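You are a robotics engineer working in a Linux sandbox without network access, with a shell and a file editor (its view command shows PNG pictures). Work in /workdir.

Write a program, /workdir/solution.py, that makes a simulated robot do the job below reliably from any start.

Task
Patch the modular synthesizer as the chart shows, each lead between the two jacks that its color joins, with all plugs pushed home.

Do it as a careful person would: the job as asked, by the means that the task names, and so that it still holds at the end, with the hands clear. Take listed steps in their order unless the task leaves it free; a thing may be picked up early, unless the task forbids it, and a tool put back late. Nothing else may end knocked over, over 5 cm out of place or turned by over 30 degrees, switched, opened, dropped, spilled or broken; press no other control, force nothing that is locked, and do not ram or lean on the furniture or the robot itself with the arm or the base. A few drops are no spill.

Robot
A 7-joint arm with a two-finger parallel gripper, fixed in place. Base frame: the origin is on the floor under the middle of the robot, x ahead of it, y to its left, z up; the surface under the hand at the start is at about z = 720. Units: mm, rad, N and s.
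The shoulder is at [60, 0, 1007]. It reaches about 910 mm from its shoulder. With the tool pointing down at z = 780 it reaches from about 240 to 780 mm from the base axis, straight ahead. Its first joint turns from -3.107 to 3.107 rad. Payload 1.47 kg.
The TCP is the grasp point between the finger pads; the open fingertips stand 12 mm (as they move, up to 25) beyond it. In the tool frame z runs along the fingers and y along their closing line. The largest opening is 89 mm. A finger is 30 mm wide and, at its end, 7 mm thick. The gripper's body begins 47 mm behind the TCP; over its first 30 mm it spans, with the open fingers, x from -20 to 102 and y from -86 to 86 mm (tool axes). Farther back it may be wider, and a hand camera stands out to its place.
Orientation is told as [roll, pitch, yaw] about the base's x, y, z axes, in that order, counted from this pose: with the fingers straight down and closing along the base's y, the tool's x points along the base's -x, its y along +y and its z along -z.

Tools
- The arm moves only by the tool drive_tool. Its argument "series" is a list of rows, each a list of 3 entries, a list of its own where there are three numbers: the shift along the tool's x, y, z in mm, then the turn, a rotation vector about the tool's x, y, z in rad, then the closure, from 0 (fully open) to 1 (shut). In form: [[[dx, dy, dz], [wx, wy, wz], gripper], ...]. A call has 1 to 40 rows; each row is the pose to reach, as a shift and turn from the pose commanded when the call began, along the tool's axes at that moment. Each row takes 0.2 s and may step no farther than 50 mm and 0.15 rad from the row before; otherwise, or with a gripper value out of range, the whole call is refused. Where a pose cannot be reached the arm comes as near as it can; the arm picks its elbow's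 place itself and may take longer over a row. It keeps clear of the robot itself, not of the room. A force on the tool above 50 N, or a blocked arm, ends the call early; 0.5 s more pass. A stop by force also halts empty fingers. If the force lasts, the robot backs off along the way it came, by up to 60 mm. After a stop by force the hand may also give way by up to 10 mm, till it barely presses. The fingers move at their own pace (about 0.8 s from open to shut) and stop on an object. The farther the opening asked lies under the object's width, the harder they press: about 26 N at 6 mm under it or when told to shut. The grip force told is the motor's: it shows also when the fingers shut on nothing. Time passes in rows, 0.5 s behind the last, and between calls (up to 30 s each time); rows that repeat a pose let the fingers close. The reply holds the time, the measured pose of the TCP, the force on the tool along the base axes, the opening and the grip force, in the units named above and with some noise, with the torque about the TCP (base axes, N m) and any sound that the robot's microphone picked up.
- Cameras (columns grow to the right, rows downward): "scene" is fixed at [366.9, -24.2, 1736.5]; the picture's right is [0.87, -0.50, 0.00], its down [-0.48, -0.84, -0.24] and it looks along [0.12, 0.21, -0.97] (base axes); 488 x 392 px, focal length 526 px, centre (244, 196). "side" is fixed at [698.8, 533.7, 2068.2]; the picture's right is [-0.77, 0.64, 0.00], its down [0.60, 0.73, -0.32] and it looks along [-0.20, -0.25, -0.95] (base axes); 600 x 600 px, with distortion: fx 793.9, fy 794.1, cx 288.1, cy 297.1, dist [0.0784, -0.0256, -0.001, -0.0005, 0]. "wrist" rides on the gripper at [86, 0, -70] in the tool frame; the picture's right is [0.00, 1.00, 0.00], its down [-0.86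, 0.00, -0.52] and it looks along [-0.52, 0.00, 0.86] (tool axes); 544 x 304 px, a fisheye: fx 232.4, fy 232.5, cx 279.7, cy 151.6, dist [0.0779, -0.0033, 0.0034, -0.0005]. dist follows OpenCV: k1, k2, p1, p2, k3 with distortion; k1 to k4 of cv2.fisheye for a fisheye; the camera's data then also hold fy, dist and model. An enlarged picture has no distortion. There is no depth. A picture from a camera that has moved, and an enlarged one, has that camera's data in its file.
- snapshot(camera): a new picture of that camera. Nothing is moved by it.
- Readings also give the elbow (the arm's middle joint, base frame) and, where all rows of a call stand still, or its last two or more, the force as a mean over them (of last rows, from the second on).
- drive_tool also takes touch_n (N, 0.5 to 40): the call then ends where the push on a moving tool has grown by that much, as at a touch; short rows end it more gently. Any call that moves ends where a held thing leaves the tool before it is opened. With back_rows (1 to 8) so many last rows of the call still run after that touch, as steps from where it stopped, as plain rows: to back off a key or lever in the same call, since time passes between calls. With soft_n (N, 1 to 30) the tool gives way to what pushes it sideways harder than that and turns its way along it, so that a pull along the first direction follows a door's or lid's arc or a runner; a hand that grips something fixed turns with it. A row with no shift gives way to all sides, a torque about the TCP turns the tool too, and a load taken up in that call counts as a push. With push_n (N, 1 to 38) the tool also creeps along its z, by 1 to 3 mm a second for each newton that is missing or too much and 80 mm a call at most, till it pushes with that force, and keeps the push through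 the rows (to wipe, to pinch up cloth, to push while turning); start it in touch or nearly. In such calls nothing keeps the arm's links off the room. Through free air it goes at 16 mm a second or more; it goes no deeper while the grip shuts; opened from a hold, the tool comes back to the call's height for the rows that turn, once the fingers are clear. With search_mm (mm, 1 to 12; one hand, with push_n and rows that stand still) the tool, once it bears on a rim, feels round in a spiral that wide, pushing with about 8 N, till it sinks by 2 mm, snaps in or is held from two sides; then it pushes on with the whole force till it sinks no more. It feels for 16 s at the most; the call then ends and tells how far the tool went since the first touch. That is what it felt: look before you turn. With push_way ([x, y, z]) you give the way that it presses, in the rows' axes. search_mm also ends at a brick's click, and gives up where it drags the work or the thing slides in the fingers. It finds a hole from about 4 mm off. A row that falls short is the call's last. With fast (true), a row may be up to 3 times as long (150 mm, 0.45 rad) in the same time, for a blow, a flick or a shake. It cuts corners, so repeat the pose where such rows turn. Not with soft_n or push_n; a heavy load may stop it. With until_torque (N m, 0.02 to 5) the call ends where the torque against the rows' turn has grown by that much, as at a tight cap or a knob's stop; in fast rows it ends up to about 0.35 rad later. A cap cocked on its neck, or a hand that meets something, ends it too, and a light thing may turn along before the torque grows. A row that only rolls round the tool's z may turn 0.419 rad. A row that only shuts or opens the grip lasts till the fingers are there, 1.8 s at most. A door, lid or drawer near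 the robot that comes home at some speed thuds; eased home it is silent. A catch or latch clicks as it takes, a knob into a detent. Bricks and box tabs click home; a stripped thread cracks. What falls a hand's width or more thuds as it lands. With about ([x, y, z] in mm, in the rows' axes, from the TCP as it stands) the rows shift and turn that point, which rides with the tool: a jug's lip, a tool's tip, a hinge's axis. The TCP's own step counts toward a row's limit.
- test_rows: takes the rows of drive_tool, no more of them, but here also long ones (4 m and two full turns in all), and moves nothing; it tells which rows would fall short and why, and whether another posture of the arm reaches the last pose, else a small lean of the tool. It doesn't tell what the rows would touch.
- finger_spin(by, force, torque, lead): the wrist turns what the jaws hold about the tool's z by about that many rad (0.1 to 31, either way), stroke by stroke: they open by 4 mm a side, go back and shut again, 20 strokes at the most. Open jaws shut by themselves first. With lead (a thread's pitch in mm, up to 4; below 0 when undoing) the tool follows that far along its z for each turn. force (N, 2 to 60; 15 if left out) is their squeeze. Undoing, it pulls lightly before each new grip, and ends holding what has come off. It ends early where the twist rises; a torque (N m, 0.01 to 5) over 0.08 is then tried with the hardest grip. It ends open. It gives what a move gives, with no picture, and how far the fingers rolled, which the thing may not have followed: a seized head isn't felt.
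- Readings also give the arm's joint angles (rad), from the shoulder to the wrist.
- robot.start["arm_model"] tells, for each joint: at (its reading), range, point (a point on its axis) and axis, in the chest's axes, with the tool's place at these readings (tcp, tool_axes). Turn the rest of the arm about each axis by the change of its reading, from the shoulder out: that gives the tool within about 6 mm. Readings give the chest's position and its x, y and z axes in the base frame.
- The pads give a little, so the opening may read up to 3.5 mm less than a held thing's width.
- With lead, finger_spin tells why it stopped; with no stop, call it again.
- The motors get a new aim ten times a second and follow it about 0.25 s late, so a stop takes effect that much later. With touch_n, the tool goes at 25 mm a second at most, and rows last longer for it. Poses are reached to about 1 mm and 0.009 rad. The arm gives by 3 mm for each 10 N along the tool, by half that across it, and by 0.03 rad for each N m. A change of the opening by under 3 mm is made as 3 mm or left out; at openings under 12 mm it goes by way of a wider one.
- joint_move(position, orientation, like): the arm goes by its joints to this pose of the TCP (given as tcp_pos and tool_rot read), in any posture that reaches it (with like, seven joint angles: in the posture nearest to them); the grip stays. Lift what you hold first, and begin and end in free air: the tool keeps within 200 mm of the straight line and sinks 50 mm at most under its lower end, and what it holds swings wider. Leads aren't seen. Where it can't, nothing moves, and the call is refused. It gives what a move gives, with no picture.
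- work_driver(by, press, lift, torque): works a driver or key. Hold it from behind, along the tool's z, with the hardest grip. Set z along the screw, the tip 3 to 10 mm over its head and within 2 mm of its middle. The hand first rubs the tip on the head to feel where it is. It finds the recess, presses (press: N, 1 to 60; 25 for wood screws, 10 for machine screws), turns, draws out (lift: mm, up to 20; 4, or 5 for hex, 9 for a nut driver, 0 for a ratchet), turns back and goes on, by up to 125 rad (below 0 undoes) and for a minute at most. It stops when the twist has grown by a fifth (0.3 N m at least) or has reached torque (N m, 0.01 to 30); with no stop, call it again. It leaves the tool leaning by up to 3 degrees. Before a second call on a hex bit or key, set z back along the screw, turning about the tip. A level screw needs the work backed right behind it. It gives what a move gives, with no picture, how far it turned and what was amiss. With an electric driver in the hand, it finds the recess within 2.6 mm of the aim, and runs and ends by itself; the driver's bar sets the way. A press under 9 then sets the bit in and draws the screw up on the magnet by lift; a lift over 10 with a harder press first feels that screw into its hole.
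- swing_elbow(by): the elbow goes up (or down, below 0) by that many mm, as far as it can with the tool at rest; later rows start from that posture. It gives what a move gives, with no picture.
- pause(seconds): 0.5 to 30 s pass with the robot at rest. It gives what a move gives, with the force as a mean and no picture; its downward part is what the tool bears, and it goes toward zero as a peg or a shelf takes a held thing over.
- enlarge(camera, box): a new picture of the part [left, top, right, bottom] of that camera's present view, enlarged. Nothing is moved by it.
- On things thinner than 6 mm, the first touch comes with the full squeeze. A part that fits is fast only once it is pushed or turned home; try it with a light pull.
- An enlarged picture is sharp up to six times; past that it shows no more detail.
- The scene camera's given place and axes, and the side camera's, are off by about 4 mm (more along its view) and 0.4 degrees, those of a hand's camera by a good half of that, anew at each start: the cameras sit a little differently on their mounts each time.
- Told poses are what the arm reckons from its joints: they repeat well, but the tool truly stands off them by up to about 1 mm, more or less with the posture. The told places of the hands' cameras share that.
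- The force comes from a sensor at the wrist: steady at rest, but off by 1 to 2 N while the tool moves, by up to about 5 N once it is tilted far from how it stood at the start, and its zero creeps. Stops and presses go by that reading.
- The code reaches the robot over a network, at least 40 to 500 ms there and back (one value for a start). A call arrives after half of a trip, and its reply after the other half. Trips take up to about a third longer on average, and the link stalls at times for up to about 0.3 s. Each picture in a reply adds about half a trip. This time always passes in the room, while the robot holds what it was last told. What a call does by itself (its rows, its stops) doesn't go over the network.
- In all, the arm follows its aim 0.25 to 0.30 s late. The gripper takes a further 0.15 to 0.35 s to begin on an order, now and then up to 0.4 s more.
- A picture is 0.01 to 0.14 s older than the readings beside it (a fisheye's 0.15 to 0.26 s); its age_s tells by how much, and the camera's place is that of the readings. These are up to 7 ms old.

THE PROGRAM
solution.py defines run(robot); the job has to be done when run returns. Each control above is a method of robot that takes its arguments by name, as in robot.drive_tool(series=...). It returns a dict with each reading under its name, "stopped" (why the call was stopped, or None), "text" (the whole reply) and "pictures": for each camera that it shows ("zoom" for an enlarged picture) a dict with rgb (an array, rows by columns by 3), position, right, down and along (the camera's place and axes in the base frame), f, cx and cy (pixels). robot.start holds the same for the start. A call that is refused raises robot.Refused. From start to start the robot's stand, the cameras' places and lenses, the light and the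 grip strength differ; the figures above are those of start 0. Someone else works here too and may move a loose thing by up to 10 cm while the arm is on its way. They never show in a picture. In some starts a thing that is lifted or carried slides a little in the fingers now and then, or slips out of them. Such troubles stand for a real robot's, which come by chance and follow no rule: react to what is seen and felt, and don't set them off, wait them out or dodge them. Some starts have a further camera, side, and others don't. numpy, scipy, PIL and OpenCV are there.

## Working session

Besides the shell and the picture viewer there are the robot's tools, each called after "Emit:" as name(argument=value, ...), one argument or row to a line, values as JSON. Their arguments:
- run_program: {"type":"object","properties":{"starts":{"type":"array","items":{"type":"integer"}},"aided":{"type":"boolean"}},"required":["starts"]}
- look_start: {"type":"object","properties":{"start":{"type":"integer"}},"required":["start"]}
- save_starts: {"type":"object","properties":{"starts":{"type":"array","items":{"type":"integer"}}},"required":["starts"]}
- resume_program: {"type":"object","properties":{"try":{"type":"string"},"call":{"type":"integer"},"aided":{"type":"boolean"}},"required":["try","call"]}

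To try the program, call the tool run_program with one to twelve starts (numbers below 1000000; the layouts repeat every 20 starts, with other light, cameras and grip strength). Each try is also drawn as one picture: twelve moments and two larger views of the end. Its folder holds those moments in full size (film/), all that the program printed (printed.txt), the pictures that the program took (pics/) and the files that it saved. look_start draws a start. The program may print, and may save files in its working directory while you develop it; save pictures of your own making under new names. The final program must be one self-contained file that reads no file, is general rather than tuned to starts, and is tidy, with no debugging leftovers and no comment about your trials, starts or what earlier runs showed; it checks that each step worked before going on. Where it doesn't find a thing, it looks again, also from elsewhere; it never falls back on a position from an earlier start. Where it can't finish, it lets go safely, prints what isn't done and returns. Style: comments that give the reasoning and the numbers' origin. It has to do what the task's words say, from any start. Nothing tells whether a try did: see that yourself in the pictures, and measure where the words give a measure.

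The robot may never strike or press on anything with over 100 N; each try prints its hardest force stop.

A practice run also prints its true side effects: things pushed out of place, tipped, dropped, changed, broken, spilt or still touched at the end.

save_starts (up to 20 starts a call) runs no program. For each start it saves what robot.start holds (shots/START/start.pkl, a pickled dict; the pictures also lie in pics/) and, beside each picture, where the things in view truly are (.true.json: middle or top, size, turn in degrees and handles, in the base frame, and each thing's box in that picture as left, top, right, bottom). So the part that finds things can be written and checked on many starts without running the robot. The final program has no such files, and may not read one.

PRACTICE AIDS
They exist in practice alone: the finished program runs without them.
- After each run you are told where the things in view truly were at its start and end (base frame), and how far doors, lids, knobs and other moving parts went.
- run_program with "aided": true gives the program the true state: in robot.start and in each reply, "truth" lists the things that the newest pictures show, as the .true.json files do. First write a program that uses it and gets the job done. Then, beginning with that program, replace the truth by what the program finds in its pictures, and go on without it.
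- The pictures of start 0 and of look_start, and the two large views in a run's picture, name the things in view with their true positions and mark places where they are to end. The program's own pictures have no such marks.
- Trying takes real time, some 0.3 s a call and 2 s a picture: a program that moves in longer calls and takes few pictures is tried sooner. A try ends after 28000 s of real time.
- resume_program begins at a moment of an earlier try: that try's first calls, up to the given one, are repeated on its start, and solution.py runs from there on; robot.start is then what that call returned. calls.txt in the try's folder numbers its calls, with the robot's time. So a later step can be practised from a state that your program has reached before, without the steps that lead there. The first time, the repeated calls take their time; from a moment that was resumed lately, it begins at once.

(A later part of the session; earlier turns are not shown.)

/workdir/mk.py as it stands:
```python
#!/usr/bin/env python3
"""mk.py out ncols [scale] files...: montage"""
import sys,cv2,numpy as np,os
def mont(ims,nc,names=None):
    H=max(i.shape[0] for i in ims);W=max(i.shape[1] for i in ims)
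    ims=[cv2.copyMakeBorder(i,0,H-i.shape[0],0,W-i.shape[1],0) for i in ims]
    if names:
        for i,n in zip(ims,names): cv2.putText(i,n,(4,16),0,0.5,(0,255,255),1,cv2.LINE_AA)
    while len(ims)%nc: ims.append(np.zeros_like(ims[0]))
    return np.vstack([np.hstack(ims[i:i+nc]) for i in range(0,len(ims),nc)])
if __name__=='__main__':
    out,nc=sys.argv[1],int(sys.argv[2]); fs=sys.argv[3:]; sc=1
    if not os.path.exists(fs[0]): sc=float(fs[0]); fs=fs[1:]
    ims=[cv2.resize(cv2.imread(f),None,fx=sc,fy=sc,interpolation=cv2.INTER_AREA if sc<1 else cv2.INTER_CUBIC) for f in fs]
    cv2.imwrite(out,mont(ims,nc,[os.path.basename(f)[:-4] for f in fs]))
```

Emit:
resume_program(
  try="012_start6",
  call=36,
)

```text
start 6: the program ran to its end; ended at 68 s after 9 calls; force stops 0; side effects: none; picture: runs/013_start6/film.png
truly, at the start (base frame, mm): red patch lead middle [268.0, 522.0, 732.0]; red patch plug middle [155.0, 441.0, 737.0], turned -45.0 degrees; red patch plug middle [186.0, 409.0, 737.0], turned -45.0 degrees; yellow patch lead middle [734.0, 55.0, 732.0]; yellow patch plug middle [621.0, -26.0, 737.0], turned -45.0 degrees; yellow patch plug middle [653.0, -58.0, 737.0], turned -45.0 degrees; green patch lead middle [335.0, 455.0, 732.0]; green patch plug middle [222.0, 374.0, 737.0], turned -45.0 degrees; green patch plug middle [254.0, 342.0, 737.0], turned -45.0 degrees; blue patch lead middle [667.0, 122.0, 732.0]; blue patch plug middle [554.0, 41.0, 737.0], turned -45.0 degrees; blue patch plug middle [586.0, 10.0, 737.0], turned -45.0 degrees; white patch lead middle [415.0, 156.0, 732.0]; white patch plug middle [302.0, 237.0, 737.0], turned -145.0 degrees; white patch plug middle [334.0, 269.0, 737.0], turned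 62.0 degrees; modular synthesizer case middle [488.0, 276.0, 759.0], turned -45.0 degrees
truly, at the end (base frame, mm): red patch lead middle [268.0, 522.0, 732.0]; red patch plug middle [155.0, 441.0, 737.0], turned -45.0 degrees; red patch plug middle [186.0, 409.0, 737.0], turned -45.0 degrees; yellow patch lead middle [734.0, 55.0, 732.0]; yellow patch plug middle [621.0, -26.0, 737.0], turned -45.0 degrees; yellow patch plug middle [653.0, -58.0, 737.0], turned -45.0 degrees; green patch lead middle [335.0, 455.0, 732.0]; green patch plug middle [222.0, 374.0, 737.0], turned -45.0 degrees; green patch plug middle [254.0, 342.0, 737.0], turned -45.0 degrees; blue patch lead middle [667.0, 122.0, 732.0]; blue patch plug middle [554.0, 41.0, 737.0], turned -45.0 degrees; blue patch plug middle [586.0, 9.0, 737.0], turned -45.0 degrees; white patch lead middle [509.0, 177.0, 773.0]; white patch plug middle [578.0, 202.0, 786.0], turned 12.0 degrees; white patch plug middle [347.0, 281.0, 737.0], turned -123.0 degrees; modular synthesizer case middle [488.0, 276.0, 759.0], turned -45.0 degrees
8], 'heard': 'snap'}
t: 53.6
tcp_pos: [578.3, 202.6, 837.0]
tool_rot: [0.002, -0.003, 0.176]
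wrist_force: [-1.7, -1.3, 19.7]
mean force: [-1.33, -1.34, 15.58]
ft_torque: [-0.01, 0.06, 0.0]
grip_width: 8.4
gripper_force: 27.8
joint angles: [-0.586, 0.892, 1.218, 1.791, -0.922, 1.157, -2.379]
elbow: [287.2, -90.9, 1177.1]
joints allow a turn about the tool's z of: [5.934, -0.698]
chest position: [-0.3, -0.2, 1006.9]
chest axes: [[1.0, 0.0, 0.0004], [0.0, 1.0, 0.0002], [-0.0004, -0.0002, 1.0]]
heard: snap
[2] push: t=57.5 p=[577.9, 202.4, 836.9] rot=[0.005, -0.014, 0.176] F=[0.6, -0.1, 28.0] T=[0.04, -0.06, 0.0] w=8.4 gf=27.9 q=[-0.595, 0.887, 1.222, 1.805, -0.927, 1.141, -2.375] stop=None {'mean force': [-0.11, -0.77, 27.12]}
t: 57.5
tcp_pos: [577.9, 202.4, 836.9]
tool_rot: [0.005, -0.014, 0.176]
wrist_force: [0.6, -0.1, 28.0]
mean force: [-0.11, -0.77, 27.12]
ft_torque: [0.04, -0.06, 0.0]
grip_width: 8.4
gripper_force: 27.9
joint angles: [-0.595, 0.887, 1.222, 1.805, -0.927, 1.141, -2.375]
elbow: [285.0, -92.9, 1178.0]
joints allow a turn about the tool's z of: [5.934, -0.698]
chest position: [-0.4, -0.3, 1006.9]
chest axes: [[1.0, 0.0, 0.0005], [0.0, 1.0, 0.0002], [-0.0005, -0.0002, 1.0]]
[3] push: t=61.4 p=[577.8, 202.3, 836.8] rot=[0.007, -0.021, 0.178] F=[1.4, 0.1, 35.4] T=[0.0, -0.02, 0.02] w=8.4 gf=27.9 q=[-0.6, 0.883, 1.222, 1.813, -0.93, 1.129, -2.372] stop=None {'mean force': [-0.34, -0.76, 34.58]}
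t: 61.4
tcp_pos: [577.8, 202.3, 836.8]
tool_rot: [0.007, -0.021, 0.178]
wrist_force: [1.4, 0.1, 35.4]
mean force: [-0.34, -0.76, 34.58]
ft_torque: [0.0, -0.02, 0.02]
grip_width: 8.4
gripper_force: 27.9
joint angles: [-0.6, 0.883, 1.222, 1.813, -0.93, 1.129, -2.372]
elbow: [284.1, -94.1, 1179.0]
joints allow a turn about the tool's z of: [5.934, -0.698]
chest position: [-0.7, -0.1, 1007.1]
chest axes: [[1.0, 0.0, 0.0007], [0.0, 1.0, 0.0002], [-0.0007, -0.0002, 1.0]]
[5] go: t=63.0 p=[577.8, 202.3, 836.8] rot=[0.009, -0.021, 0.178] F=[2.3, 2.1, 30.2] T=[0.05, -0.09, 0.01] w=8.4 gf=28.5 q=[-0.602, 0.883, 1.222, 1.813, -0.929, 1.129, -2.374] stop=None {}
[6] grip: t=65.3 p=[577.5, 202.2, 837.0] rot=[0.009, -0.019, 0.178] F=[-0.1, -0.1, 0.1] T=[0.01, -0.01, 0.01] w=22.0 gf=0.0 q=[-0.602, 0.878, 1.22, 1.815, -0.923, 1.127, -2.377] stop=None {'mean force': [0.09, -0.17, 0.11]}
[7] go: t=66.8 p=[572.1, 197.4, 866.7] rot=[-0.005, 0.012, 0.18] F=[-0.2, 0.0, 0.5] T=[0.0, -0.03, 0.01] w=22.0 gf=0.0 q=[-0.616, 0.836, 1.262, 1.785, -0.855, 1.213, -2.412] stop=None {}
```

```bash
cd /workdir && cat m1.py | head -90; cat runs/013_start6/pics/*zoom.json | head -c 900; ls runs/013_start6 runs/013_start6/pics; nproc; python3 - <<'EOF'
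import pickle,numpy as np,json
for n in range(20):
    s=pickle.load(open(f'shots/{n}/start.pkl','rb'))
    print(n,s['tcp_pos'],s['tool_rot'],s['joint angles'],list(s['pictures']),s['pictures']['scene']['rgb'].shape,round(s['pictures']['scene']['f']),s['pictures']['wrist']['rgb'].shape,round(s['pictures']['wrist']['f']))
EOF
```

```text
import pickle,numpy as np,cv2
from lib0 import *
from scipy.optimize import least_squares
log=pickle.load(open('runs/006_start6/log.pkl','rb'))
zs=[r['pictures']['zoom'] for n,r in log if n.startswith('zoom')]
C=np.array([488,276,0.])
def ray(c,u): return unit(c['along']+c['right']*(u[0]-c['cx'])/c['f']+c['down']*(u[1]-c['cy'])/c['f'])
def hit(c,u,z):
    d=ray(c,u); return c['position']+d*(z-c['position'][2])/d[2]
obs=[]
for k,c in enumerate(zs[:4]):
    g=cv2.cvtColor(c['rgb'],cv2.COLOR_RGB2GRAY)
    m=(g>130).astype(np.uint8)
    cs,_=cv2.findContours(m,cv2.RETR_EXTERNAL,cv2.CHAIN_APPROX_NONE)
    for q in cs:
        if len(q)<30: continue
        w=np.array([hit(c,u,776) for u in q[:,0]]); w=np.c_[(w-C)@X,(w-C)@Y].astype(np.float32)
        a=cv2.contourArea(w); M=cv2.moments(w)
        if a<50: continue
        ce=np.array([M['m10'],M['m01']])/M['m00']; r=np.linalg.norm(w-ce,axis=1)
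        if 5<r.min() and r.max()<9.5 and ce[1]<25:
            print(k,np.round(ce,1),round(a),r.min().round(1),r.max().round(1))
            obs.append((k,int(round(ce[0]/60)),int(ce[1]>-20),proj(c,C+ce[0]*X+ce[1]*Y+776*Z)[0]))
def res(v):
    out=[]
    for k,i,j,u in obs:
        c=dict(zs[k]); B=np.c_[c['right'],c['down'],c['along']]
        c['position']=c['position']+B@v[6:9]; B=B@rv(v[9:12]); c['right'],c['down'],c['along']=B.T
        P=C+rv([0,0,v[5]])@((v[0]+i*v[3])*X+(v[1]+j*v[4])*Y)+v[2]*Z
        out+=list(proj(c,P)[0]-u)
    return np.r_[out,v[6:9]/10]
s=least_squares(res,[0,-40,776,60,44,0,0,0,0,0,0,0]); print(s.x.round(4),np.abs(s.fun).max())
# chart: side zoom only gives rays; use start pictures of start 6
{"position": [495.4, 187.0, 920.0], "right": [-0.1755, 0.9845, -0.0007], "down": [0.8444, 0.1508, 0.514], "along": [0.5061, 0.0896, -0.8578], "f": 1011.8, "cx": 270.5, "cy": 232.7, "age_s": 0.178}{"position": [492.5, 185.9, 905.4], "right": [-0.1762, 0.9844, 0.0058], "down": [0.8322, 0.1458, 0.5349], "along": [0.5257, 0.099, -0.8449], "f": 1011.8, "cx": 270.5, "cy": 232.7, "age_s": 0.166}{"position": [489.4, 182.1, 938.1], "right": [-0.1773, 0.9841, -0.0074], "down": [0.8486, 0.1566, 0.5054], "along": [0.4986, 0.0832, -0.8629], "f": 1011.8, "cx": 270.5, "cy": 232.7, "age_s": 0.174}{"position": [-267.3, 384.4, 1374.3], "right": [-0.1707, -0.9853, 0.0], "down": [-0.619, 0.1073, -0.778], "along": [0.7666, -0.1328, -0.6283], "f": 3846.3, "cx": 48.4, "cy": 462.4, "age_s": 0.074}runs/013_start6:
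calls.txt
film
film.png
log.pkl
pics
printed.txt
solution.py

runs/013_start6/pics:
048_zoom.json
048_zoom.png
054_zoom.json
054_zoom.png
059_zoom.json
059_zoom.png
060_zoom.json
060_zoom.png
2
0 [407.4, 344.5, 1072.5] [0.0, 0.002, 0.002] [0.752, 0.037, 0.028, 1.696, 0.0, 1.41, -2.363] ['scene', 'wrist', 'side'] (392, 488, 3) 526 (304, 544, 3) 232
1 [356.4, 167.1, 998.8] [0.0, 0.0, 0.0] [1.035, -0.517, -0.438, 2.384, -0.223, 1.241, -2.419] ['scene', 'wrist', 'side'] (392, 488, 3) 432 (304, 544, 3) 232
2 [267.8, 267.1, 1050.4] [0.0, 0.0, -0.002] [0.901, -0.48, 0.009, 2.257, 0.003, 1.365, -2.234] ['scene', 'wrist', 'side'] (392, 488, 3) 441 (304, 544, 3) 232
3 [457.2, -73.0, 1078.8] [0.0, 0.0, 0.0] [-1.688, -0.766, 1.026, 1.937, 0.637, 1.649, 2.382] ['scene', 'wrist', 'side'] (392, 488, 3) 437 (304, 544, 3) 232
4 [395.4, 182.0, 1009.0] [0.0, 0.0, -0.001] [1.182, -0.396, -0.592, 2.239, -0.229, 1.244, -2.44] ['scene', 'wrist', 'side'] (392, 488, 3) 366 (304, 544, 3) 232
5 [241.8, 431.8, 1044.5] [0.0, 0.0, -0.002] [1.161, -0.038, 0.012, 1.861, 0.0, 1.318, -1.969] ['scene', 'wrist', 'side'] (392, 488, 3) 483 (304, 544, 3) 232
6 [227.4, 388.6, 1078.0] [0.0, -0.002, 0.002] [1.15, -0.19, 0.012, 1.925, 0.002, 1.405, -1.981] ['scene', 'wrist', 'side'] (392, 488, 3) 455 (304, 544, 3) 232
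7 [26.1, 424.8, 989.7] [0.003, 0.0, 0.0] [1.649, -0.161, 0.002, 2.149, 0.0, 1.15, -1.491] ['scene', 'wrist', 'side'] (392, 488, 3) 357 (304, 544, 3) 232
8 [392.6, 80.2, 1087.3] [0.0, 0.0, 0.0] [1.206, -0.649, -0.677, 2.115, -0.387, 1.562, -2.501] ['scene', 'wrist', 'side'] (392, 488, 3) 432 (304, 544, 3) 232
9 [495.4, -11.2, 1044.9] [-0.002, 0.0, 0.0] [1.515, -0.649, -1.18, 1.941, -0.597, 1.499, -2.67] ['scene', 'wrist', 'side'] (392, 488, 3) 395 (304, 544, 3) 232
10 [147.5, 393.7, 1028.9] [-0.002, 0.0, -0.002] [1.344, -0.253, 0.007, 2.126, 0.002, 1.271, -1.791] ['scene', 'wrist', 'side'] (392, 488, 3) 411 (304, 544, 3) 232
11 [404.6, 165.7, 1092.8] [0.0, 0.0, 0.0] [1.234, -0.415, -0.62, 1.998, -0.237, 1.491, -2.466] ['scene', 'wrist', 'side'] (392, 488, 3) 454 (304, 544, 3) 232
12 [451.1, 247.7, 1086.1] [0.0, 0.0, -0.002] [0.564, -0.052, 0.002, 1.758, 0.0, 1.435, -2.576] ['scene', 'wrist', 'side'] (392, 488, 3) 538 (304, 544, 3) 232
13 [292.6, 389.1, 1061.8] [0.0, 0.0, 0.0] [1.025, -0.089, 0.007, 1.866, 0.0, 1.365, -2.11] ['scene', 'wrist', 'side'] (392, 488, 3) 436 (304, 544, 3) 232
14 [434.0, -159.8, 1009.2] [0.0, 0.0, 0.002] [-0.639, -0.241, 0.213, 2.166, 0.054, 1.213, 2.691] ['scene', 'wrist', 'side'] (392, 488, 3) 441 (304, 544, 3) 232
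15 [196.9, 375.8, 1081.4] [0.0, 0.0, 0.0] [1.133, -0.267, 0.077, 1.988, 0.019, 1.419, -1.937] ['scene', 'wrist', 'side'] (392, 488, 3) 440 (304, 544, 3) 232
16 [196.9, 324.6, 995.8] [0.0, -0.002, 0.0] [1.11, -0.419, 0.054, 2.363, 0.023, 1.196, -1.991] ['scene', 'wrist', 'side'] (392, 488, 3) 445 (304, 544, 3) 232
17 [231.8, 388.5, 1032.5] [0.0, 0.0, 0.0] [1.145, -0.182, 0.009, 2.047, 0.002, 1.276, -1.988] ['scene', 'wrist', 'side'] (392, 488, 3) 439 (304, 544, 3) 232
18 [435.3, 308.4, 990.5] [-0.002, 0.002, 0.002] [0.607, 0.042, 0.082, 1.925, -0.005, 1.178, -2.45] ['scene', 'wrist', 'side'] (392, 488, 3) 447 (304, 544, 3) 232
19 [416.5, 202.4, 1066.2] [0.002, 0.0, 0.0] [1.136, -0.279, -0.536, 2.002, -0.143, 1.384, -2.498] ['scene', 'wrist', 'side'] (392, 488, 3) 402 (304, 544, 3) 232
```

```bash
cd /workdir && python3 - <<'EOF'
import pickle,numpy as np,cv2
from mk import mont
ims=[]
for n in [0,1,2,3,4,5,7,10,13]:
    s=pickle.load(open(f'shots/{n}/start.pkl','rb'))
    a=s['pictures']['scene']['rgb'][...,::-1]; b=s['pictures']['wrist']['rgb'][...,::-1]
    a=cv2.resize(a,(int(a.shape[1]*304/a.shape[0]),304),interpolation=cv2.INTER_AREA)
    ims.append(np.hstack([a,b]))
cv2.imwrite('v/a.png',cv2.resize(mont(ims[:8],2),None,fx=0.85,fy=0.85,interpolation=cv2.INTER_AREA))
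EOF
```

```text
(no output)
```

View /workdir/v/a.png

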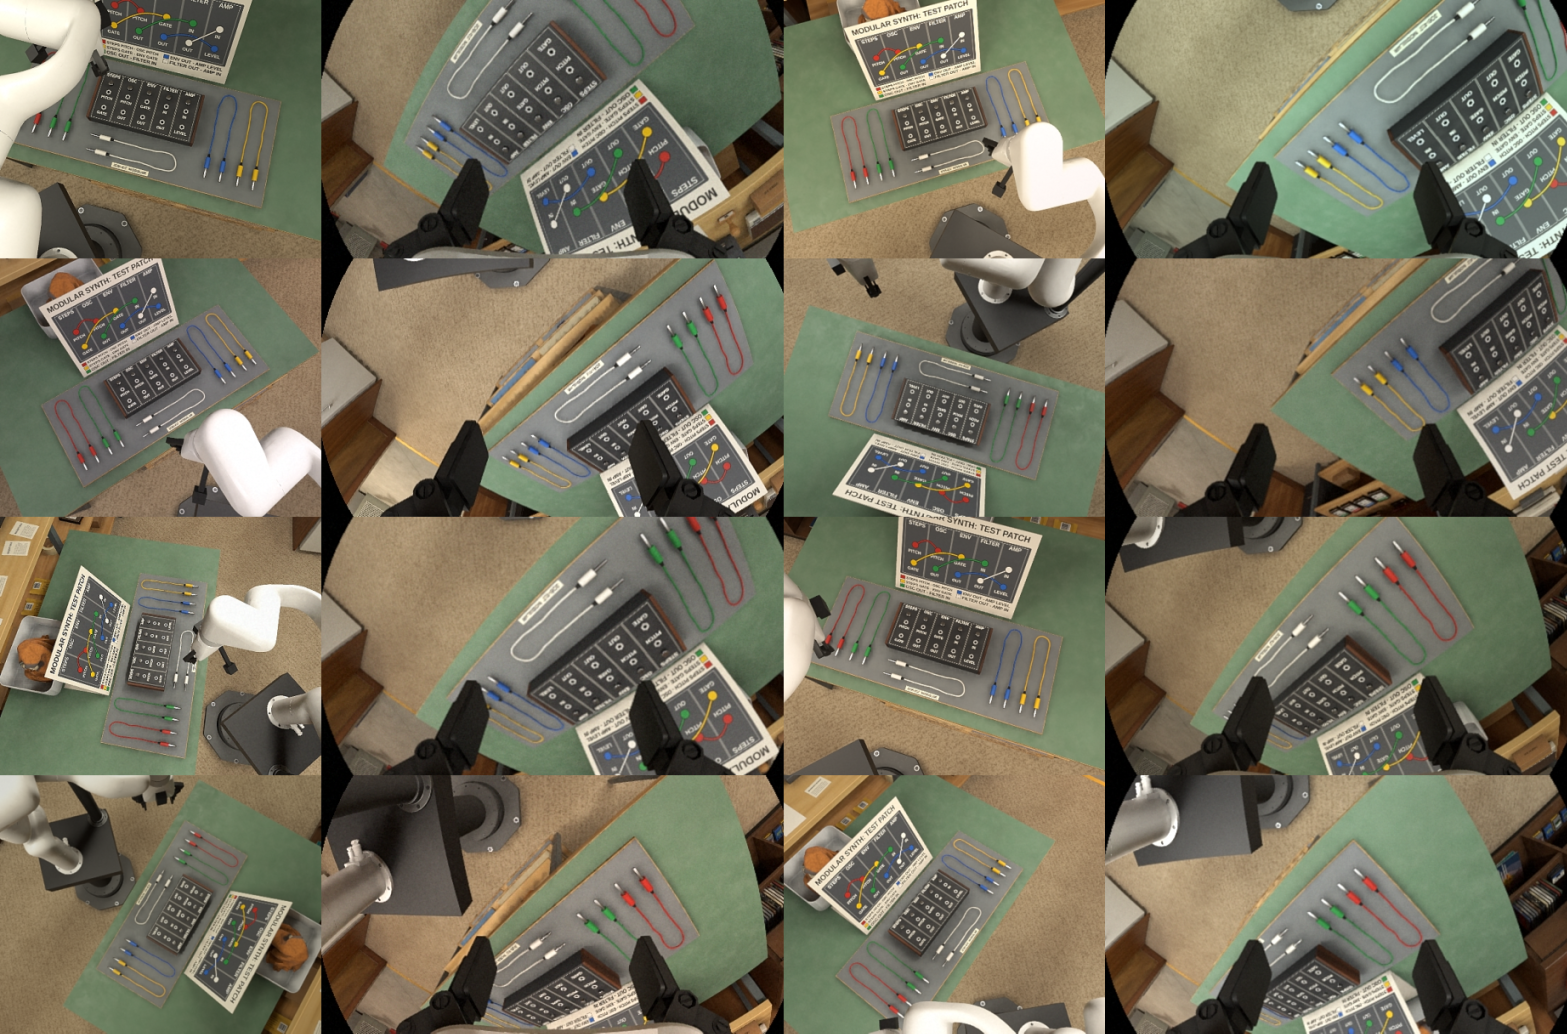

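```bash
mkdir -p /workdir/src && cd /workdir/src && cat > a_base.py <<'EOF'
"""Patch a modular synthesizer as its chart shows."""
import itertools
from collections import namedtuple

import cv2
import numpy as np
from scipy.optimize import least_squares
from scipy.spatial.transform import Rotation

# Lengths are in mm, angles in rad, forces in N.
DEG = np.pi / 180
UP = np.array([0.0, 0.0, 1.0])

# The robot, from its description.
TABLE_Z = 720.0
SHOULDER = np.array([60.0, 0.0, 1007.0])
TOOL_AT_ZERO = np.diag([-1.0, 1.0, -1.0])
MAX_OPENING = 89.0
FINGERTIP = 25.0                     # beyond the TCP when the jaws are nearly shut
FINGER_HALF_WIDTH = 15.0
CAMERA_IN_TOOL = np.array([86.0, 0.0, -70.0])

# The synthesizer and its board, as measured. Case axes: x along the rows, y to the back.
PANEL_HEIGHT = 60.0                  # over the table
MAT_DEPTH = 50.0                     # the mat lies this far under the panel
CASE_HALF = np.array([158.0, 75.0])
JACKS = {(col, row): np.array([58.0 * (col - 2), (-36.0, 12.0)[row], 0.0])
         for col in range(5) for row in range(2)}
NUT_RADIUS = 7.0                     # mean radius of the white hexagon round a jack
HOLE_RADIUS = 3.6

# A plug: steel pin, coloured barrel, black boot, then the cord.
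PIN_LENGTH, PIN_RADIUS = 28.0, 3.2
BARREL_LENGTH, BARREL_RADIUS = 32.0, 7.0
BOOT_LENGTH, BOOT_RADIUS = 12.0, 4.5
CORD_LENGTH = 395.0


class Trouble(Exception):
    """A step did not work; the text says which."""


# ---------------------------------------------------------------- geometry

def unit(v):
    v = np.asarray(v, float)
    return v / np.linalg.norm(v, axis=-1, keepdims=True)


def wrap(angle):
    return (angle + np.pi) % (2 * np.pi) - np.pi


def level(yaw):
    """The horizontal unit vector with this bearing."""
    return np.array([np.cos(yaw), np.sin(yaw), 0.0])


def bearing(v):
    return np.arctan2(v[1], v[0])


def turn(vector):
    return Rotation.from_rotvec(vector).as_matrix()


class Pose(namedtuple('Pose', 'p yaw lean')):
    """A tool pose whose jaws close along a horizontal line, as all of this job's do.

    yaw is the bearing of the camera's side of the hand; lean tips the wrist to that side.
    """

    @property
    def axes(self):
        side = level(self.yaw)
        x = np.cos(self.lean) * side - np.sin(self.lean) * UP
        z = -np.sin(self.lean) * side - np.cos(self.lean) * UP
        return np.column_stack([x, np.cross(z, x), z])

    @classmethod
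    def putting(cls, tool_point, place, yaw, lean):
        """The pose that puts a point of the tool at a place."""
        return cls(place - cls(None, yaw, lean).axes @ tool_point, yaw, lean)

    def moved(self, shift):
        return self._replace(p=self.p + shift)

    def at_height(self, z):
        return self._replace(p=np.array([self.p[0], self.p[1], z]))


class Case(namedtuple('Case', 'origin yaw')):
    """The middle of the panel and the bearing of its rows."""

    @property
    def axes(self):
        return turn(self.yaw * UP)

    def to_base(self, local):
        return self.origin + np.asarray(local, float) @ self.axes.T

    def to_local(self, points):
        return (points - self.origin) @ self.axes

    def jack(self, key):
        return self.to_base(JACKS[key])


# ---------------------------------------------------------------- cameras

class View:
    """A picture with its camera. mount corrects the told pose: shift, then turn, in camera axes."""

    def __init__(self, picture, mount=np.zeros(6), on_hand=False):
        self.picture, self.on_hand = picture, on_hand
        self.rgb = np.asarray(picture['rgb'])
        told = np.column_stack([picture['right'], picture['down'], picture['along']])
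        told = Rotation.from_matrix(told).as_matrix()
        self.position = np.asarray(picture['position'], float) + told @ mount[:3]
        self.axes = told @ turn(mount[3:])
        self.focal = np.array([picture['f'], picture.get('fy', picture['f'])])
        self.centre = np.array([picture['cx'], picture['cy']])

    def remounted(self, mount):
        return View(self.picture, mount, self.on_hand)

    def pixels(self, points):
        q = (points - self.position) @ self.axes
        xy = q[..., :2] / np.maximum(q[..., 2:], 1e-3)
        r2 = np.sum(xy ** 2, axis=-1, keepdims=True) + 1e-12
        k = self.picture.get('dist')
        if self.picture.get('model') == 'fisheye':
            angle = np.arctan(np.sqrt(r2))
            xy = xy * angle * np.polyval([*k[3::-1], 1.0], angle ** 2) / np.sqrt(r2)
        elif k is not None:          # the tangential terms stay under a pixel
            xy = xy * np.polyval([k[1], k[0], 1.0], np.minimum(r2, 1.0))
        return xy * self.focal + self.centre

    def rays(self, pixels):
        """Directions of pixels of an enlarged picture, which has no distortion."""
        xy = (np.asarray(pixels, float) - self.centre) / self.focal
        return unit(xy @ self.axes[:, :2].T + self.axes[:, 2])

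    def sees(self, points):
        """Which points lie in the picture and, for the hand's camera, clear of the fingers."""
        q = (points - self.position) @ self.axes
        uv = self.pixels(points)
        seen = (q[..., 2] > 1) & np.all((uv >= 0) & (uv <= np.array(self.rgb.shape[1::-1]) - 1), -1)
        if self.on_hand:             # the fingertips begin 5 degrees under the camera's axis
            seen &= q[..., 1] < np.tan(3 * DEG) * q[..., 2]
        return seen

    def sample(self, points):
        """The colours at a 2-D array of points."""
        uv = self.pixels(points).astype(np.float32)
        return cv2.remap(self.rgb, uv[..., 0], uv[..., 1], cv2.INTER_LINEAR,
                         borderMode=cv2.BORDER_REPLICATE).astype(np.float32)


class Sheet:
    """A grid of points on a plane, for looking at that plane to scale. Rows run along ey."""

    def __init__(self, centre, ex, ey, half, cell):
        self.centre, self.ex, self.ey, self.cell = centre, ex, ey, cell
        self.middle = np.round(np.asarray(half) / cell).astype(int)
        rows, cols = np.mgrid[:2 * self.middle[1] + 1, :2 * self.middle[0] + 1]
        self.points = self.place(np.dstack([cols, rows]))

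    def place(self, cells):
        offset = (np.asarray(cells, float) - self.middle) * self.cell
        return self.centre + offset[..., :1] * self.ex + offset[..., 1:] * self.ey

    def cells(self, points):
        offset = points - self.centre
        return np.stack([offset @ self.ex, offset @ self.ey], -1) / self.cell + self.middle

    def disc(self, diameter):
        size = 2 * int(diameter / self.cell / 2) + 1
        return cv2.getStructuringElement(cv2.MORPH_ELLIPSE, (size, size))


def level_sheet(centre, yaw, half, cell):
    return Sheet(centre, level(yaw), level(yaw + 90 * DEG), half, cell)


EOF
cat > c_case.py <<'EOF'
# ---------------------------------------------------------------- finding the case

def ring_response(view, sheet):
    """How much each cell looks like the middle of a jack: a white ring on a dark ground."""
    reach = int(10.5 / sheet.cell)
    radius = sheet.cell * np.hypot(*np.mgrid[-reach:reach + 1, -reach:reach + 1])
    ring = np.clip(0.5 + np.minimum(radius - HOLE_RADIUS, NUT_RADIUS - radius) / sheet.cell, 0, 1)
    grey = view.sample(sheet.points).mean(2)
    ring = ring.astype(np.float32)
    fit = cv2.matchTemplate(grey, ring, cv2.TM_CCOEFF_NORMED)
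    contrast = cv2.matchTemplate(grey, ring, cv2.TM_CCOEFF) / (ring.var() * ring.size)
    # A nut is over 100 grey levels brighter than the panel; faint rings are grain or carpet.
    response = np.pad(fit * np.clip(contrast / 40, 0, 1), reach)
    return response * view.sees(sheet.points)


def find_case(views, panel_z):
    """The case's rough place from distant views: where most rings fit the pattern of the jacks."""
    sheet = level_sheet(np.array([350.0, 0.0, panel_z]), 0.0, (600, 900), 1.5)
    pattern = np.array(list(JACKS.values()))
    best, best_score = None, 3.0     # six rings that fit half-way, at least
    for view in views:
        response = ring_response(view, sheet)
        nearby = cv2.dilate(response, sheet.disc(7))
        rows, cols = np.nonzero((response == cv2.dilate(response, sheet.disc(20))) & (response > 0.35))
        strongest = np.argsort(-response[rows, cols])[:50]
        rings = sheet.points[rows[strongest], cols[strongest]]
        for a, b in itertools.permutations(rings, 2):
            apart = np.linalg.norm(b - a) / 58.0
            # The panel faces the robot, so its back is the far side.
            if round(apart) not in (2, 3, 4) or abs(apart - round(apart)) > 0.08 or np.cross(b - a, a)[2] < 0:
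                continue
            axes = turn(bearing(b - a) * UP)
            origins = (a + b) / 2 - (pattern + [29.0 * round(apart), 0, 0]) @ axes.T
            cells = np.round(sheet.cells(origins[:, None] + pattern @ axes.T)).astype(int)
            cells = np.clip(cells, 0, 2 * sheet.middle)
            scores = nearby[cells[..., 1], cells[..., 0]].sum(1)
            if scores.max() > best_score:
                best, best_score = Case(origins[scores.argmax()], bearing(b - a)), scores.max()
    return best


def find_nut(view, near, slack):
    """The middle of the bare, whole nut within slack of a point on the panel, or None."""
    sheet = level_sheet(near, 0.0, (slack + 11, slack + 11), 0.2)
    if not view.sees(near + 9 * np.array([level(a) for a in np.arange(4) * 90 * DEG])).all():
        return None
    grey = cv2.GaussianBlur(view.sample(sheet.points).mean(2), (0, 0), 1.0)
    dark, bright = np.percentile(grey, [30, 97])
    for share in (0.5, 0.35, 0.65):  # a shadow may lie over the nut or over the print beside it
        mask = (grey > dark + share * (bright - dark)).astype(np.uint8)
        for outline in cv2.findContours(mask, cv2.RETR_LIST, cv2.CHAIN_APPROX_NONE)[0]:
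            moments = cv2.moments(outline)
            if moments['m00'] < 100:
                continue
            middle = np.array([moments['m10'], moments['m01']]) / moments['m00']
            radii = np.linalg.norm(outline[:, 0] - middle, axis=1) * sheet.cell
            place = sheet.place(middle)
            if (NUT_RADIUS - 1.3 < radii.min() and radii.max() < NUT_RADIUS + 1.6
                    and np.linalg.norm(place - near) < slack and not mask[int(middle[1]), int(middle[0])]):
                return place
    return None


def sight_jacks(view, case, slack):
    """{jack: pixel} for the free jacks that a view shows."""
    places = {key: find_nut(view, case.jack(key), slack) for key in JACKS}
    return {key: view.pixels(place) for key, place in places.items() if place is not None}


def calibrate(sightings, case):
    """The case's pose and the hand camera's mounting error that explain all sightings at once."""
    def errors(v):
        guess, out = Case(v[:3], v[3]), []
        for view, seen in sightings:
            view = view.remounted(v[4:])
            for key, pixel in seen.items():
                scale = np.linalg.norm(guess.jack(key) - view.position) / view.focal
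                out.extend((view.pixels(guess.jack(key)) - pixel) * scale)
        # In mm on the panel; the mount is known to about 2.5 mm and 0.25 degrees.
        return np.r_[out, 0.3 * v[4:7] / 2.5, 0.3 * v[7:] / (0.25 * DEG)]

    fit = least_squares(errors, np.r_[case.origin, case.yaw, np.zeros(6)], loss='soft_l1', f_scale=0.5,
                        x_scale=[1, 1, 1, 0.01, 1, 1, 1, 0.01, 0.01, 0.01])
    return Case(fit.x[:3], fit.x[3]), fit.x[4:], np.sqrt(np.mean(fit.fun[:-6] ** 2))


EOF
cd /workdir && cat > t1.py <<'EOF'
exec(open('src/a_base.py').read()); exec(open('src/c_case.py').read())
import pickle,json,time
for n in range(20):
    s=pickle.load(open(f'shots/{n}/start.pkl','rb'))
    import glob
    tr=None
    for f in glob.glob(f'shots/{n}/**/*.true.json',recursive=True):
        j=json.load(open(f))
        j=j if isinstance(j,list) else list(j.values())[0]
        for t in j:
            if 'case' in t['name']: tr=t
    out=[]
    t=time.time()
    for k,p in s['pictures'].items():
        c=find_case([View(p)],780)
        out.append(f"{k}: None" if c is None else f"{k}: {np.round(c.origin[:2]-np.array(tr['middle'][:2]),1)} {c.yaw/DEG:.1f}")
    print(n,out,round(time.time()-t,1))
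EOF
python3 t1.py
```

```text
Traceback (most recent call last):
  File "/workdir/t1.py", line 10, in <module>
    for t in j:
             ^
TypeError: 'float' object is not iterable
```

```bash
cd /workdir && f=$(find shots/0 -name '*.true.json' | head -1); head -c 500 $f; python3 - <<'EOF'
import re
s=open('t1.py').read()
s=s.replace("j=j if isinstance(j,list) else list(j.values())[0]","j=[v for v in j.values() if isinstance(v,list) and v and isinstance(v[0],dict)][0]")
open('t1.py','w').write(s)
EOF
python3 t1.py
```

```text
{"time_s": 0.0, "things": [{"name": "red patch lead", "centre": [268.0, 522.0, 732.0], "corners": [[321.0, 594.0, 732.0], [179.0, 465.0, 737.0], [210.0, 433.0, 737.0], [341.0, 571.0, 732.0]], "top_z": 737.0, "box": [332, -62, 420, 46]}, {"name": "red patch plug", "centre": [154.0, 441.0, 737.0], "size": [14.0, 14.0, 72.0], "yaw": -45.0, "tilt": 90, "foot_top_z": [730.0, 744.0], "box": [324, -93, 358, -58]}, {"name": "red patch plug", "centre": [186.0, 409.0, 737.0], "size": [14.0, 14.0, 72.0], "Traceback (most recent call last):
  File "/workdir/t1.py", line 16, in <module>
    out.append(f"{k}: None" if c is None else f"{k}: {np.round(c.origin[:2]-np.array(tr['middle'][:2]),1)} {c.yaw/DEG:.1f}")
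                                                                                     ~~^^^^^^^^^^
KeyError: 'middle'
```

```bash
cd /workdir && sed -i "s/tr\['middle'\]/tr['centre']/" t1.py && python3 t1.py
```

```text
0 ['scene: [-3.7 -7.2] -45.0', 'wrist: [-1.  -2.1] -45.0', 'side: [ 2.8 -1.7] -45.0'] 0.8
1 ['scene: [-3.1 -4. ] -45.0', 'wrist: [-1.   0.9] -45.4', 'side: [ 2.8 -7.2] -45.0'] 0.7
2 ['scene: [ 6.8 -5.2] -45.0', 'wrist: [ 0.5 -1.1] -45.3', 'side: [-3.7 -1.2] -44.7'] 0.7Traceback (most recent call last):
  File "/workdir/t1.py", line 16, in <module>
    out.append(f"{k}: None" if c is None else f"{k}: {np.round(c.origin[:2]-np.array(tr['centre'][:2]),1)} {c.yaw/DEG:.1f}")
                                                                                     ~~^^^^^^^^^^
TypeError: 'NoneType' object is not subscriptable
```

```bash
cd /workdir && sed -i "s/np.round(c.origin\[:2\]-np.array(tr\['centre'\]\[:2\]),1)/np.round(c.origin[:2]-(np.array(tr['centre'][:2]) if tr else 0),1)/" t1.py && python3 t1.py
```

```text
0 ['scene: [-3.7 -7.2] -45.0', 'wrist: [-1.  -2.1] -45.0', 'side: [ 2.8 -1.7] -45.0'] 0.8
1 ['scene: [-3.1 -4. ] -45.0', 'wrist: [-1.   0.9] -45.4', 'side: [ 2.8 -7.2] -45.0'] 0.8
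2 ['scene: [ 6.8 -5.2] -45.0', 'wrist: [ 0.5 -1.1] -45.3', 'side: [-3.7 -1.2] -44.7'] 0.9
3 ['scene: [445.6 313.8] -44.5', 'wrist: [453.7 311.7] -45.0', 'side: [458.2 310.2] -45.0'] 0.8
4 ['scene: [-1.7 -9.7] -45.0', 'wrist: [-0.8  0.2] -45.0', 'side: [-2.6 -4. ] -45.0'] 0.9
5 ['scene: [ 0.4 -6.5] -45.0', 'wrist: [-3.3 -0.8] -45.4', 'side: [-3.2 -9.2] -45.0'] 0.9
6 ['scene: [-5.3  5.2] -45.0', 'wrist: [-0.8 -0.8] -45.0', 'side: [ 5.2 -0.8] -45.0'] 0.8
7 ['scene: [410.8 418.8] -45.0', 'wrist: [410.  419.5] -45.0', 'side: [412.8 417.8] -44.7'] 0.8
8 ['scene: [522.8 458.2] -45.5', 'wrist: [521.1 448.4] -45.5', 'side: [518.7 455.2] -45.0'] 0.8
9 ['scene: [-1.6  7.5] -45.0', 'wrist: [-2.4 -2.1] -45.5', 'side: [5.8 1.3] -45.0'] 0.8
10 ['scene: [549.1 282.3] -44.5', 'wrist: [558.8 274.1] -45.5', 'side: [557.2 275.7] -45.0'] 0.9
11 ['scene: [-0.3 -1.3] -45.0', 'wrist: [ 2.5 -1. ] -45.0', 'side: [-0.3 -0.5] -45.5'] 0.7
12 ['scene: [ 9.8 -0.3] -45.3', 'wrist: [-0.4  0.9] -45.5', 'side: [ 1.8 -0.2] -45.0'] 0.8
13 ['scene: [-0.1  1.6] -44.6', 'wrist: [ 1.2 -4.3] -45.0', 'side: [-11.5   0.5] -45.0'] 0.7
14 ['scene: [558.9 277. ] -45.0', 'wrist: [556.2 275.2] -45.0', 'side: [555.5 276.9] -45.4'] 0.8
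15 ['scene: [523.2 374.2] -45.0', 'wrist: [524.7 383.2] -45.0', 'side: [521.2 385.2] -45.0'] 0.8
16 ['scene: [-8.3 -5.8] -45.0', 'wrist: [ 3.6 -4.2] -45.5', 'side: [ 5.8 -1.9] -45.5'] 0.7
17 ['scene: [2.3 7.7] -45.5', 'wrist: [-1.3 -1.8] -45.0', 'side: [-4.8  3.2] -45.0'] 0.8
18 ['scene: [8.1 0.8] -44.5', 'wrist: [-1.5  1. ] -45.0', 'side: [-1.3  7.2] -45.0'] 0.8
19 ['scene: [-0.3  9.8] -44.6', 'wrist: [3.5 1.4] -45.3', 'side: [ 1.8 -0.7] -45.0'] 0.8
```

```bash
cd /workdir/src && cat > b_hand.py <<'EOF'
# ---------------------------------------------------------------- the hand

def viewing_pose(point, distance, yaw, lean):
    """The pose that has a point in the middle of the picture's half that the fingers leave free."""
    aim = np.array([-np.sin(15 * DEG), 0.0, np.cos(15 * DEG)])
    return Pose.putting(CAMERA_IN_TOOL + distance * aim, point, yaw, lean)


def wrist_bearing(pose):
    """The bearing of the arm's plane; the wrist joints lie about 250 mm behind the TCP."""
    return bearing(pose.p - 250 * pose.axes[:, 2] - SHOULDER)


class Hand:
    """Moves the tool and takes pictures with its camera."""

    def __init__(self, robot):
        self.robot = robot
        self.note(robot.start)
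        self.closure = float(np.clip(1 - self.width / MAX_OPENING, 0, 1))
        self.mount = np.zeros(6)
        self.lens = robot.start['pictures']['wrist']
        told = View(self.lens)
        self.camera_place = (told.position - self.p) @ self.axes
        self.camera_axes = self.axes.T @ told.axes

    def note(self, reading):
        self.reading = reading
        self.p = np.array(reading['tcp_pos'], float)
        self.axes = Rotation.from_euler('xyz', reading['tool_rot']).as_matrix() @ TOOL_AT_ZERO
        self.force = np.array(reading.get('mean force', reading['wrist_force']), float)
        self.width = reading['grip_width']
        return reading.get('stopped')

    @property
    def pose(self):
        yaw = bearing(self.axes[:, 1]) + 90 * DEG
        return Pose(self.p, yaw, np.arctan2(-self.axes[:, 2] @ level(yaw), -self.axes[2, 2]))

    def path(self, stops, step, swing):
        """Poses from here through the stops, at most step and swing apart.

        The last joint cannot turn the camera across the side that faces the robot, so
        large turns go round the far side.
        """
        last = self.pose
        wound = -self.reading['joint angles'][6]
        wound += wrap(last.yaw - wrist_bearing(last) - wound)
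        poses = []
        for stop in stops:
            by = wrap(stop.yaw - last.yaw)
            plane_by = wrap(wrist_bearing(stop) - wrist_bearing(last))
            if abs(by) > 25 * DEG:
                by = wrap(stop.yaw - wrist_bearing(stop)) - wound + plane_by
            wound += by - plane_by
            count = max(np.linalg.norm(stop.p - last.p) / step, np.hypot(by, stop.lean - last.lean) / swing, 1)
            count = int(np.ceil(count))
            poses += [Pose(last.p + (stop.p - last.p) * f, last.yaw + by * f, last.lean + (stop.lean - last.lean) * f)
                      for f in np.arange(1, count + 1) / count]
            last = poses[-1]
        return poses

    def rows(self, poses):
        rows, before = [], np.zeros(3)
        for pose in poses:
            vector = Rotation.from_matrix(self.axes.T @ pose.axes).as_rotvec()
            if np.linalg.norm(vector - before) > np.pi:      # carry on past half a turn
                vector -= 2 * np.pi * unit(vector)
            rows.append([((pose.p - self.p) @ self.axes).tolist(), vector.tolist(), self.closure])
            before = vector
        return rows

    def can_reach(self, *stops):
        try:
            reply = self.robot.test_rows(series=self.rows(self.path(stops, 200, 0.6)))
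        except self.robot.Refused:
            return False
        return not reply.get('would fall short')

    def move(self, *stops, step=40):
        """Goes through the stops in free air and comes to rest."""
        poses = self.path(stops, step, 0.125)
        while poses:
            # Under half a turn a call, so that the rows' rotation vectors step evenly.
            count = min(len(poses), 38)
            while abs(poses[count - 1].yaw - poses[0].yaw) > 2.2:
                count -= 1
            rows, poses = self.rows(poses[:count]), poses[count:]
            stopped = self.note(self.robot.drive_tool(series=rows + rows[-1:]))
            if stopped:
                raise Trouble(f'a move was stopped ({stopped})')
        if np.linalg.norm(self.p - stops[-1].p) > 12:
            raise Trouble('the arm fell short of its aim')

    def settle(self, pose, within):
        """Repeats a short move until it is there: the joints stick by up to a millimetre."""
        for _ in range(3):
            if np.linalg.norm(self.p - pose.p) < within:
                return
            self.move(pose)

    def shift(self, by, step=20, rest=1, **options):
        """A straight move from the commanded pose, which may press on something. Tells a stop."""
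        count = int(np.clip(np.ceil(np.linalg.norm(by) / step), 1, 40 - rest))
        shares = [*(np.arange(1, count + 1) / count)] + [1.0] * rest
        rows = [[(share * by @ self.axes).tolist(), [0.0, 0.0, 0.0], self.closure] for share in shares]
        return self.note(self.robot.drive_tool(series=rows, **options))

    def grip(self, opening):
        self.closure = 1 - opening / MAX_OPENING
        self.shift(np.zeros(3), rest=2)

    def snapshot(self):
        return View(self.robot.snapshot(camera='wrist')['pictures']['wrist'], self.mount, on_hand=True)

    def zoom(self, point, radius):
        """An enlarged picture of what lies within radius of a point."""
        right, down, along = (self.axes @ self.camera_axes).T
        now = View({**self.lens, 'position': self.p + self.axes @ self.camera_place,
                    'right': right, 'down': down, 'along': along}, self.mount)
        size = np.array(now.rgb.shape[1::-1])
        half = np.clip(now.focal[0] * np.arctan2(radius, np.linalg.norm(point - now.position)), 30, size[1] / 2)
        middle = np.clip(now.pixels(point), half, size - half)
        box = [int(v) for v in np.r_[middle - half, middle + half]]
        return View(self.robot.enlarge(camera='wrist', box=box)['pictures']['zoom'], self.mount, on_hand=True)


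EOF
cat > dev.py <<'EOF'
import pickle, time, traceback
class Spy:
    """dev only: logs calls"""
    def __init__(s, robot):
        s._r=robot; s.start=robot.start; s.Refused=robot.Refused; s.n=0; s.log=[]
    def __getattr__(s,name):
        f=getattr(s._r,name)
        def g(**k):
            s.n+=1
            try: r=f(**k)
            except s.Refused as e:
                print(f'   #{s.n} {name} REFUSED {e}'); raise
            if name in('snapshot','enlarge'):
                s.log.append((s.n,name,k,r['pictures'],s.lastp if hasattr(s,'lastp') else None))
                if VERBOSE: print(f'   #{s.n} {name} {k} pic{len(s.log)-1}')
            elif name=='test_rows':
                if VERBOSE: print(f"   #{s.n} test {str(r.get('would fall short'))[:150]}")
            else:
                s.lastp={a:b for a,b in r.items() if a not in('pictures','text')}
                if VERBOSE: print(f"   #{s.n} {name[:5]} n={len(k.get('series',[]))} {({a:b for a,b in k.items() if a not in ('series','position','orientation','like')} or '')} t={r['t']} p={r['tcp_pos']} F={r.get('mean force',r['wrist_force'])} w={r['grip_width']} q={np.round(r['joint angles'],1).tolist()} {r.get('heard','')} {(r['stopped'] or '')[:70]}")
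            return r
        return g
VERBOSE=True
def run(robot):
    spy=Spy(robot)
    try: body(spy)
    except Exception: traceback.print_exc(file=__import__('sys').stdout)
    finally: pickle.dump(spy.log,open('log.pkl','wb'))
EOF
cat > ../e1.py <<'EOF'
def body(robot):
    h=Hand(robot)
    case=find_case([View(p) for p in robot.start['pictures'].values()],TABLE_Z+PANEL_HEIGHT)
    print(case)
    h.grip(28)
    p=case.to_base([0,-120,220]); b=bearing(p-SHOULDER)
    P=Pose(p,b,0)
    h.note(robot.joint_move(position=p.tolist(),orientation=Rotation.from_matrix(P.axes@TOOL_AT_ZERO).as_euler('xyz').tolist(),like=[b,0,0,1.8,0,1.5,0]))
    sightings=[]
    for yaw,lean,dist in [(90,-20,240),(-10,0,220),(-50,25,230),(190,0,220),(230,25,230)]:
        P=viewing_pose(case.to_base([0,-12,0]),dist,case.yaw+yaw*DEG,lean*DEG)
        if not h.can_reach(P): continue
        h.move(P)
        v=h.zoom(case.to_base([0,-12,0]),125)
        s=sight_jacks(v,case,16); print(len(s),v.rgb.shape)
        sightings.append((v,s))
        case,h.mount,rms=calibrate(sightings,case); print(case,np.round(h.mount[:3],2),np.round(h.mount[3:]/DEG,2),rms)
    c=case.to_base([-5,216,68])
    P=viewing_pose(c,400,case.yaw+90*DEG,-50*DEG)
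    h.can_reach(P); h.move(P); h.zoom(c,230); h.snapshot()
    for x in (-280,0,280):
        c=case.to_base([x,-90 if x else -140,-50]); P=viewing_pose(c,330,bearing(c-SHOULDER),-15*DEG)
        h.can_reach(P); h.move(P); h.zoom(c,150); h.snapshot()
    for x,y in ((330,-120),(235,-120),(-104,-136),(-235,-120),(-330,-120)):
        c=case.to_base([x,y,-43]); P=viewing_pose(c,200,bearing(c-SHOULDER),0)
        h.can_reach(P); h.move(P); h.zoom(c,60)
EOF
cd /workdir; cat > b.sh <<'EOF'
#!/bin/bash
# b.sh [experiment]: dev build
cd /workdir; cat src/[a-z]_*.py src/dev.py ${1:-e1.py} > solution.py; python3 -m py_compile solution.py
EOF
chmod +x b.sh; ./b.sh
```

```text
(no output)
```

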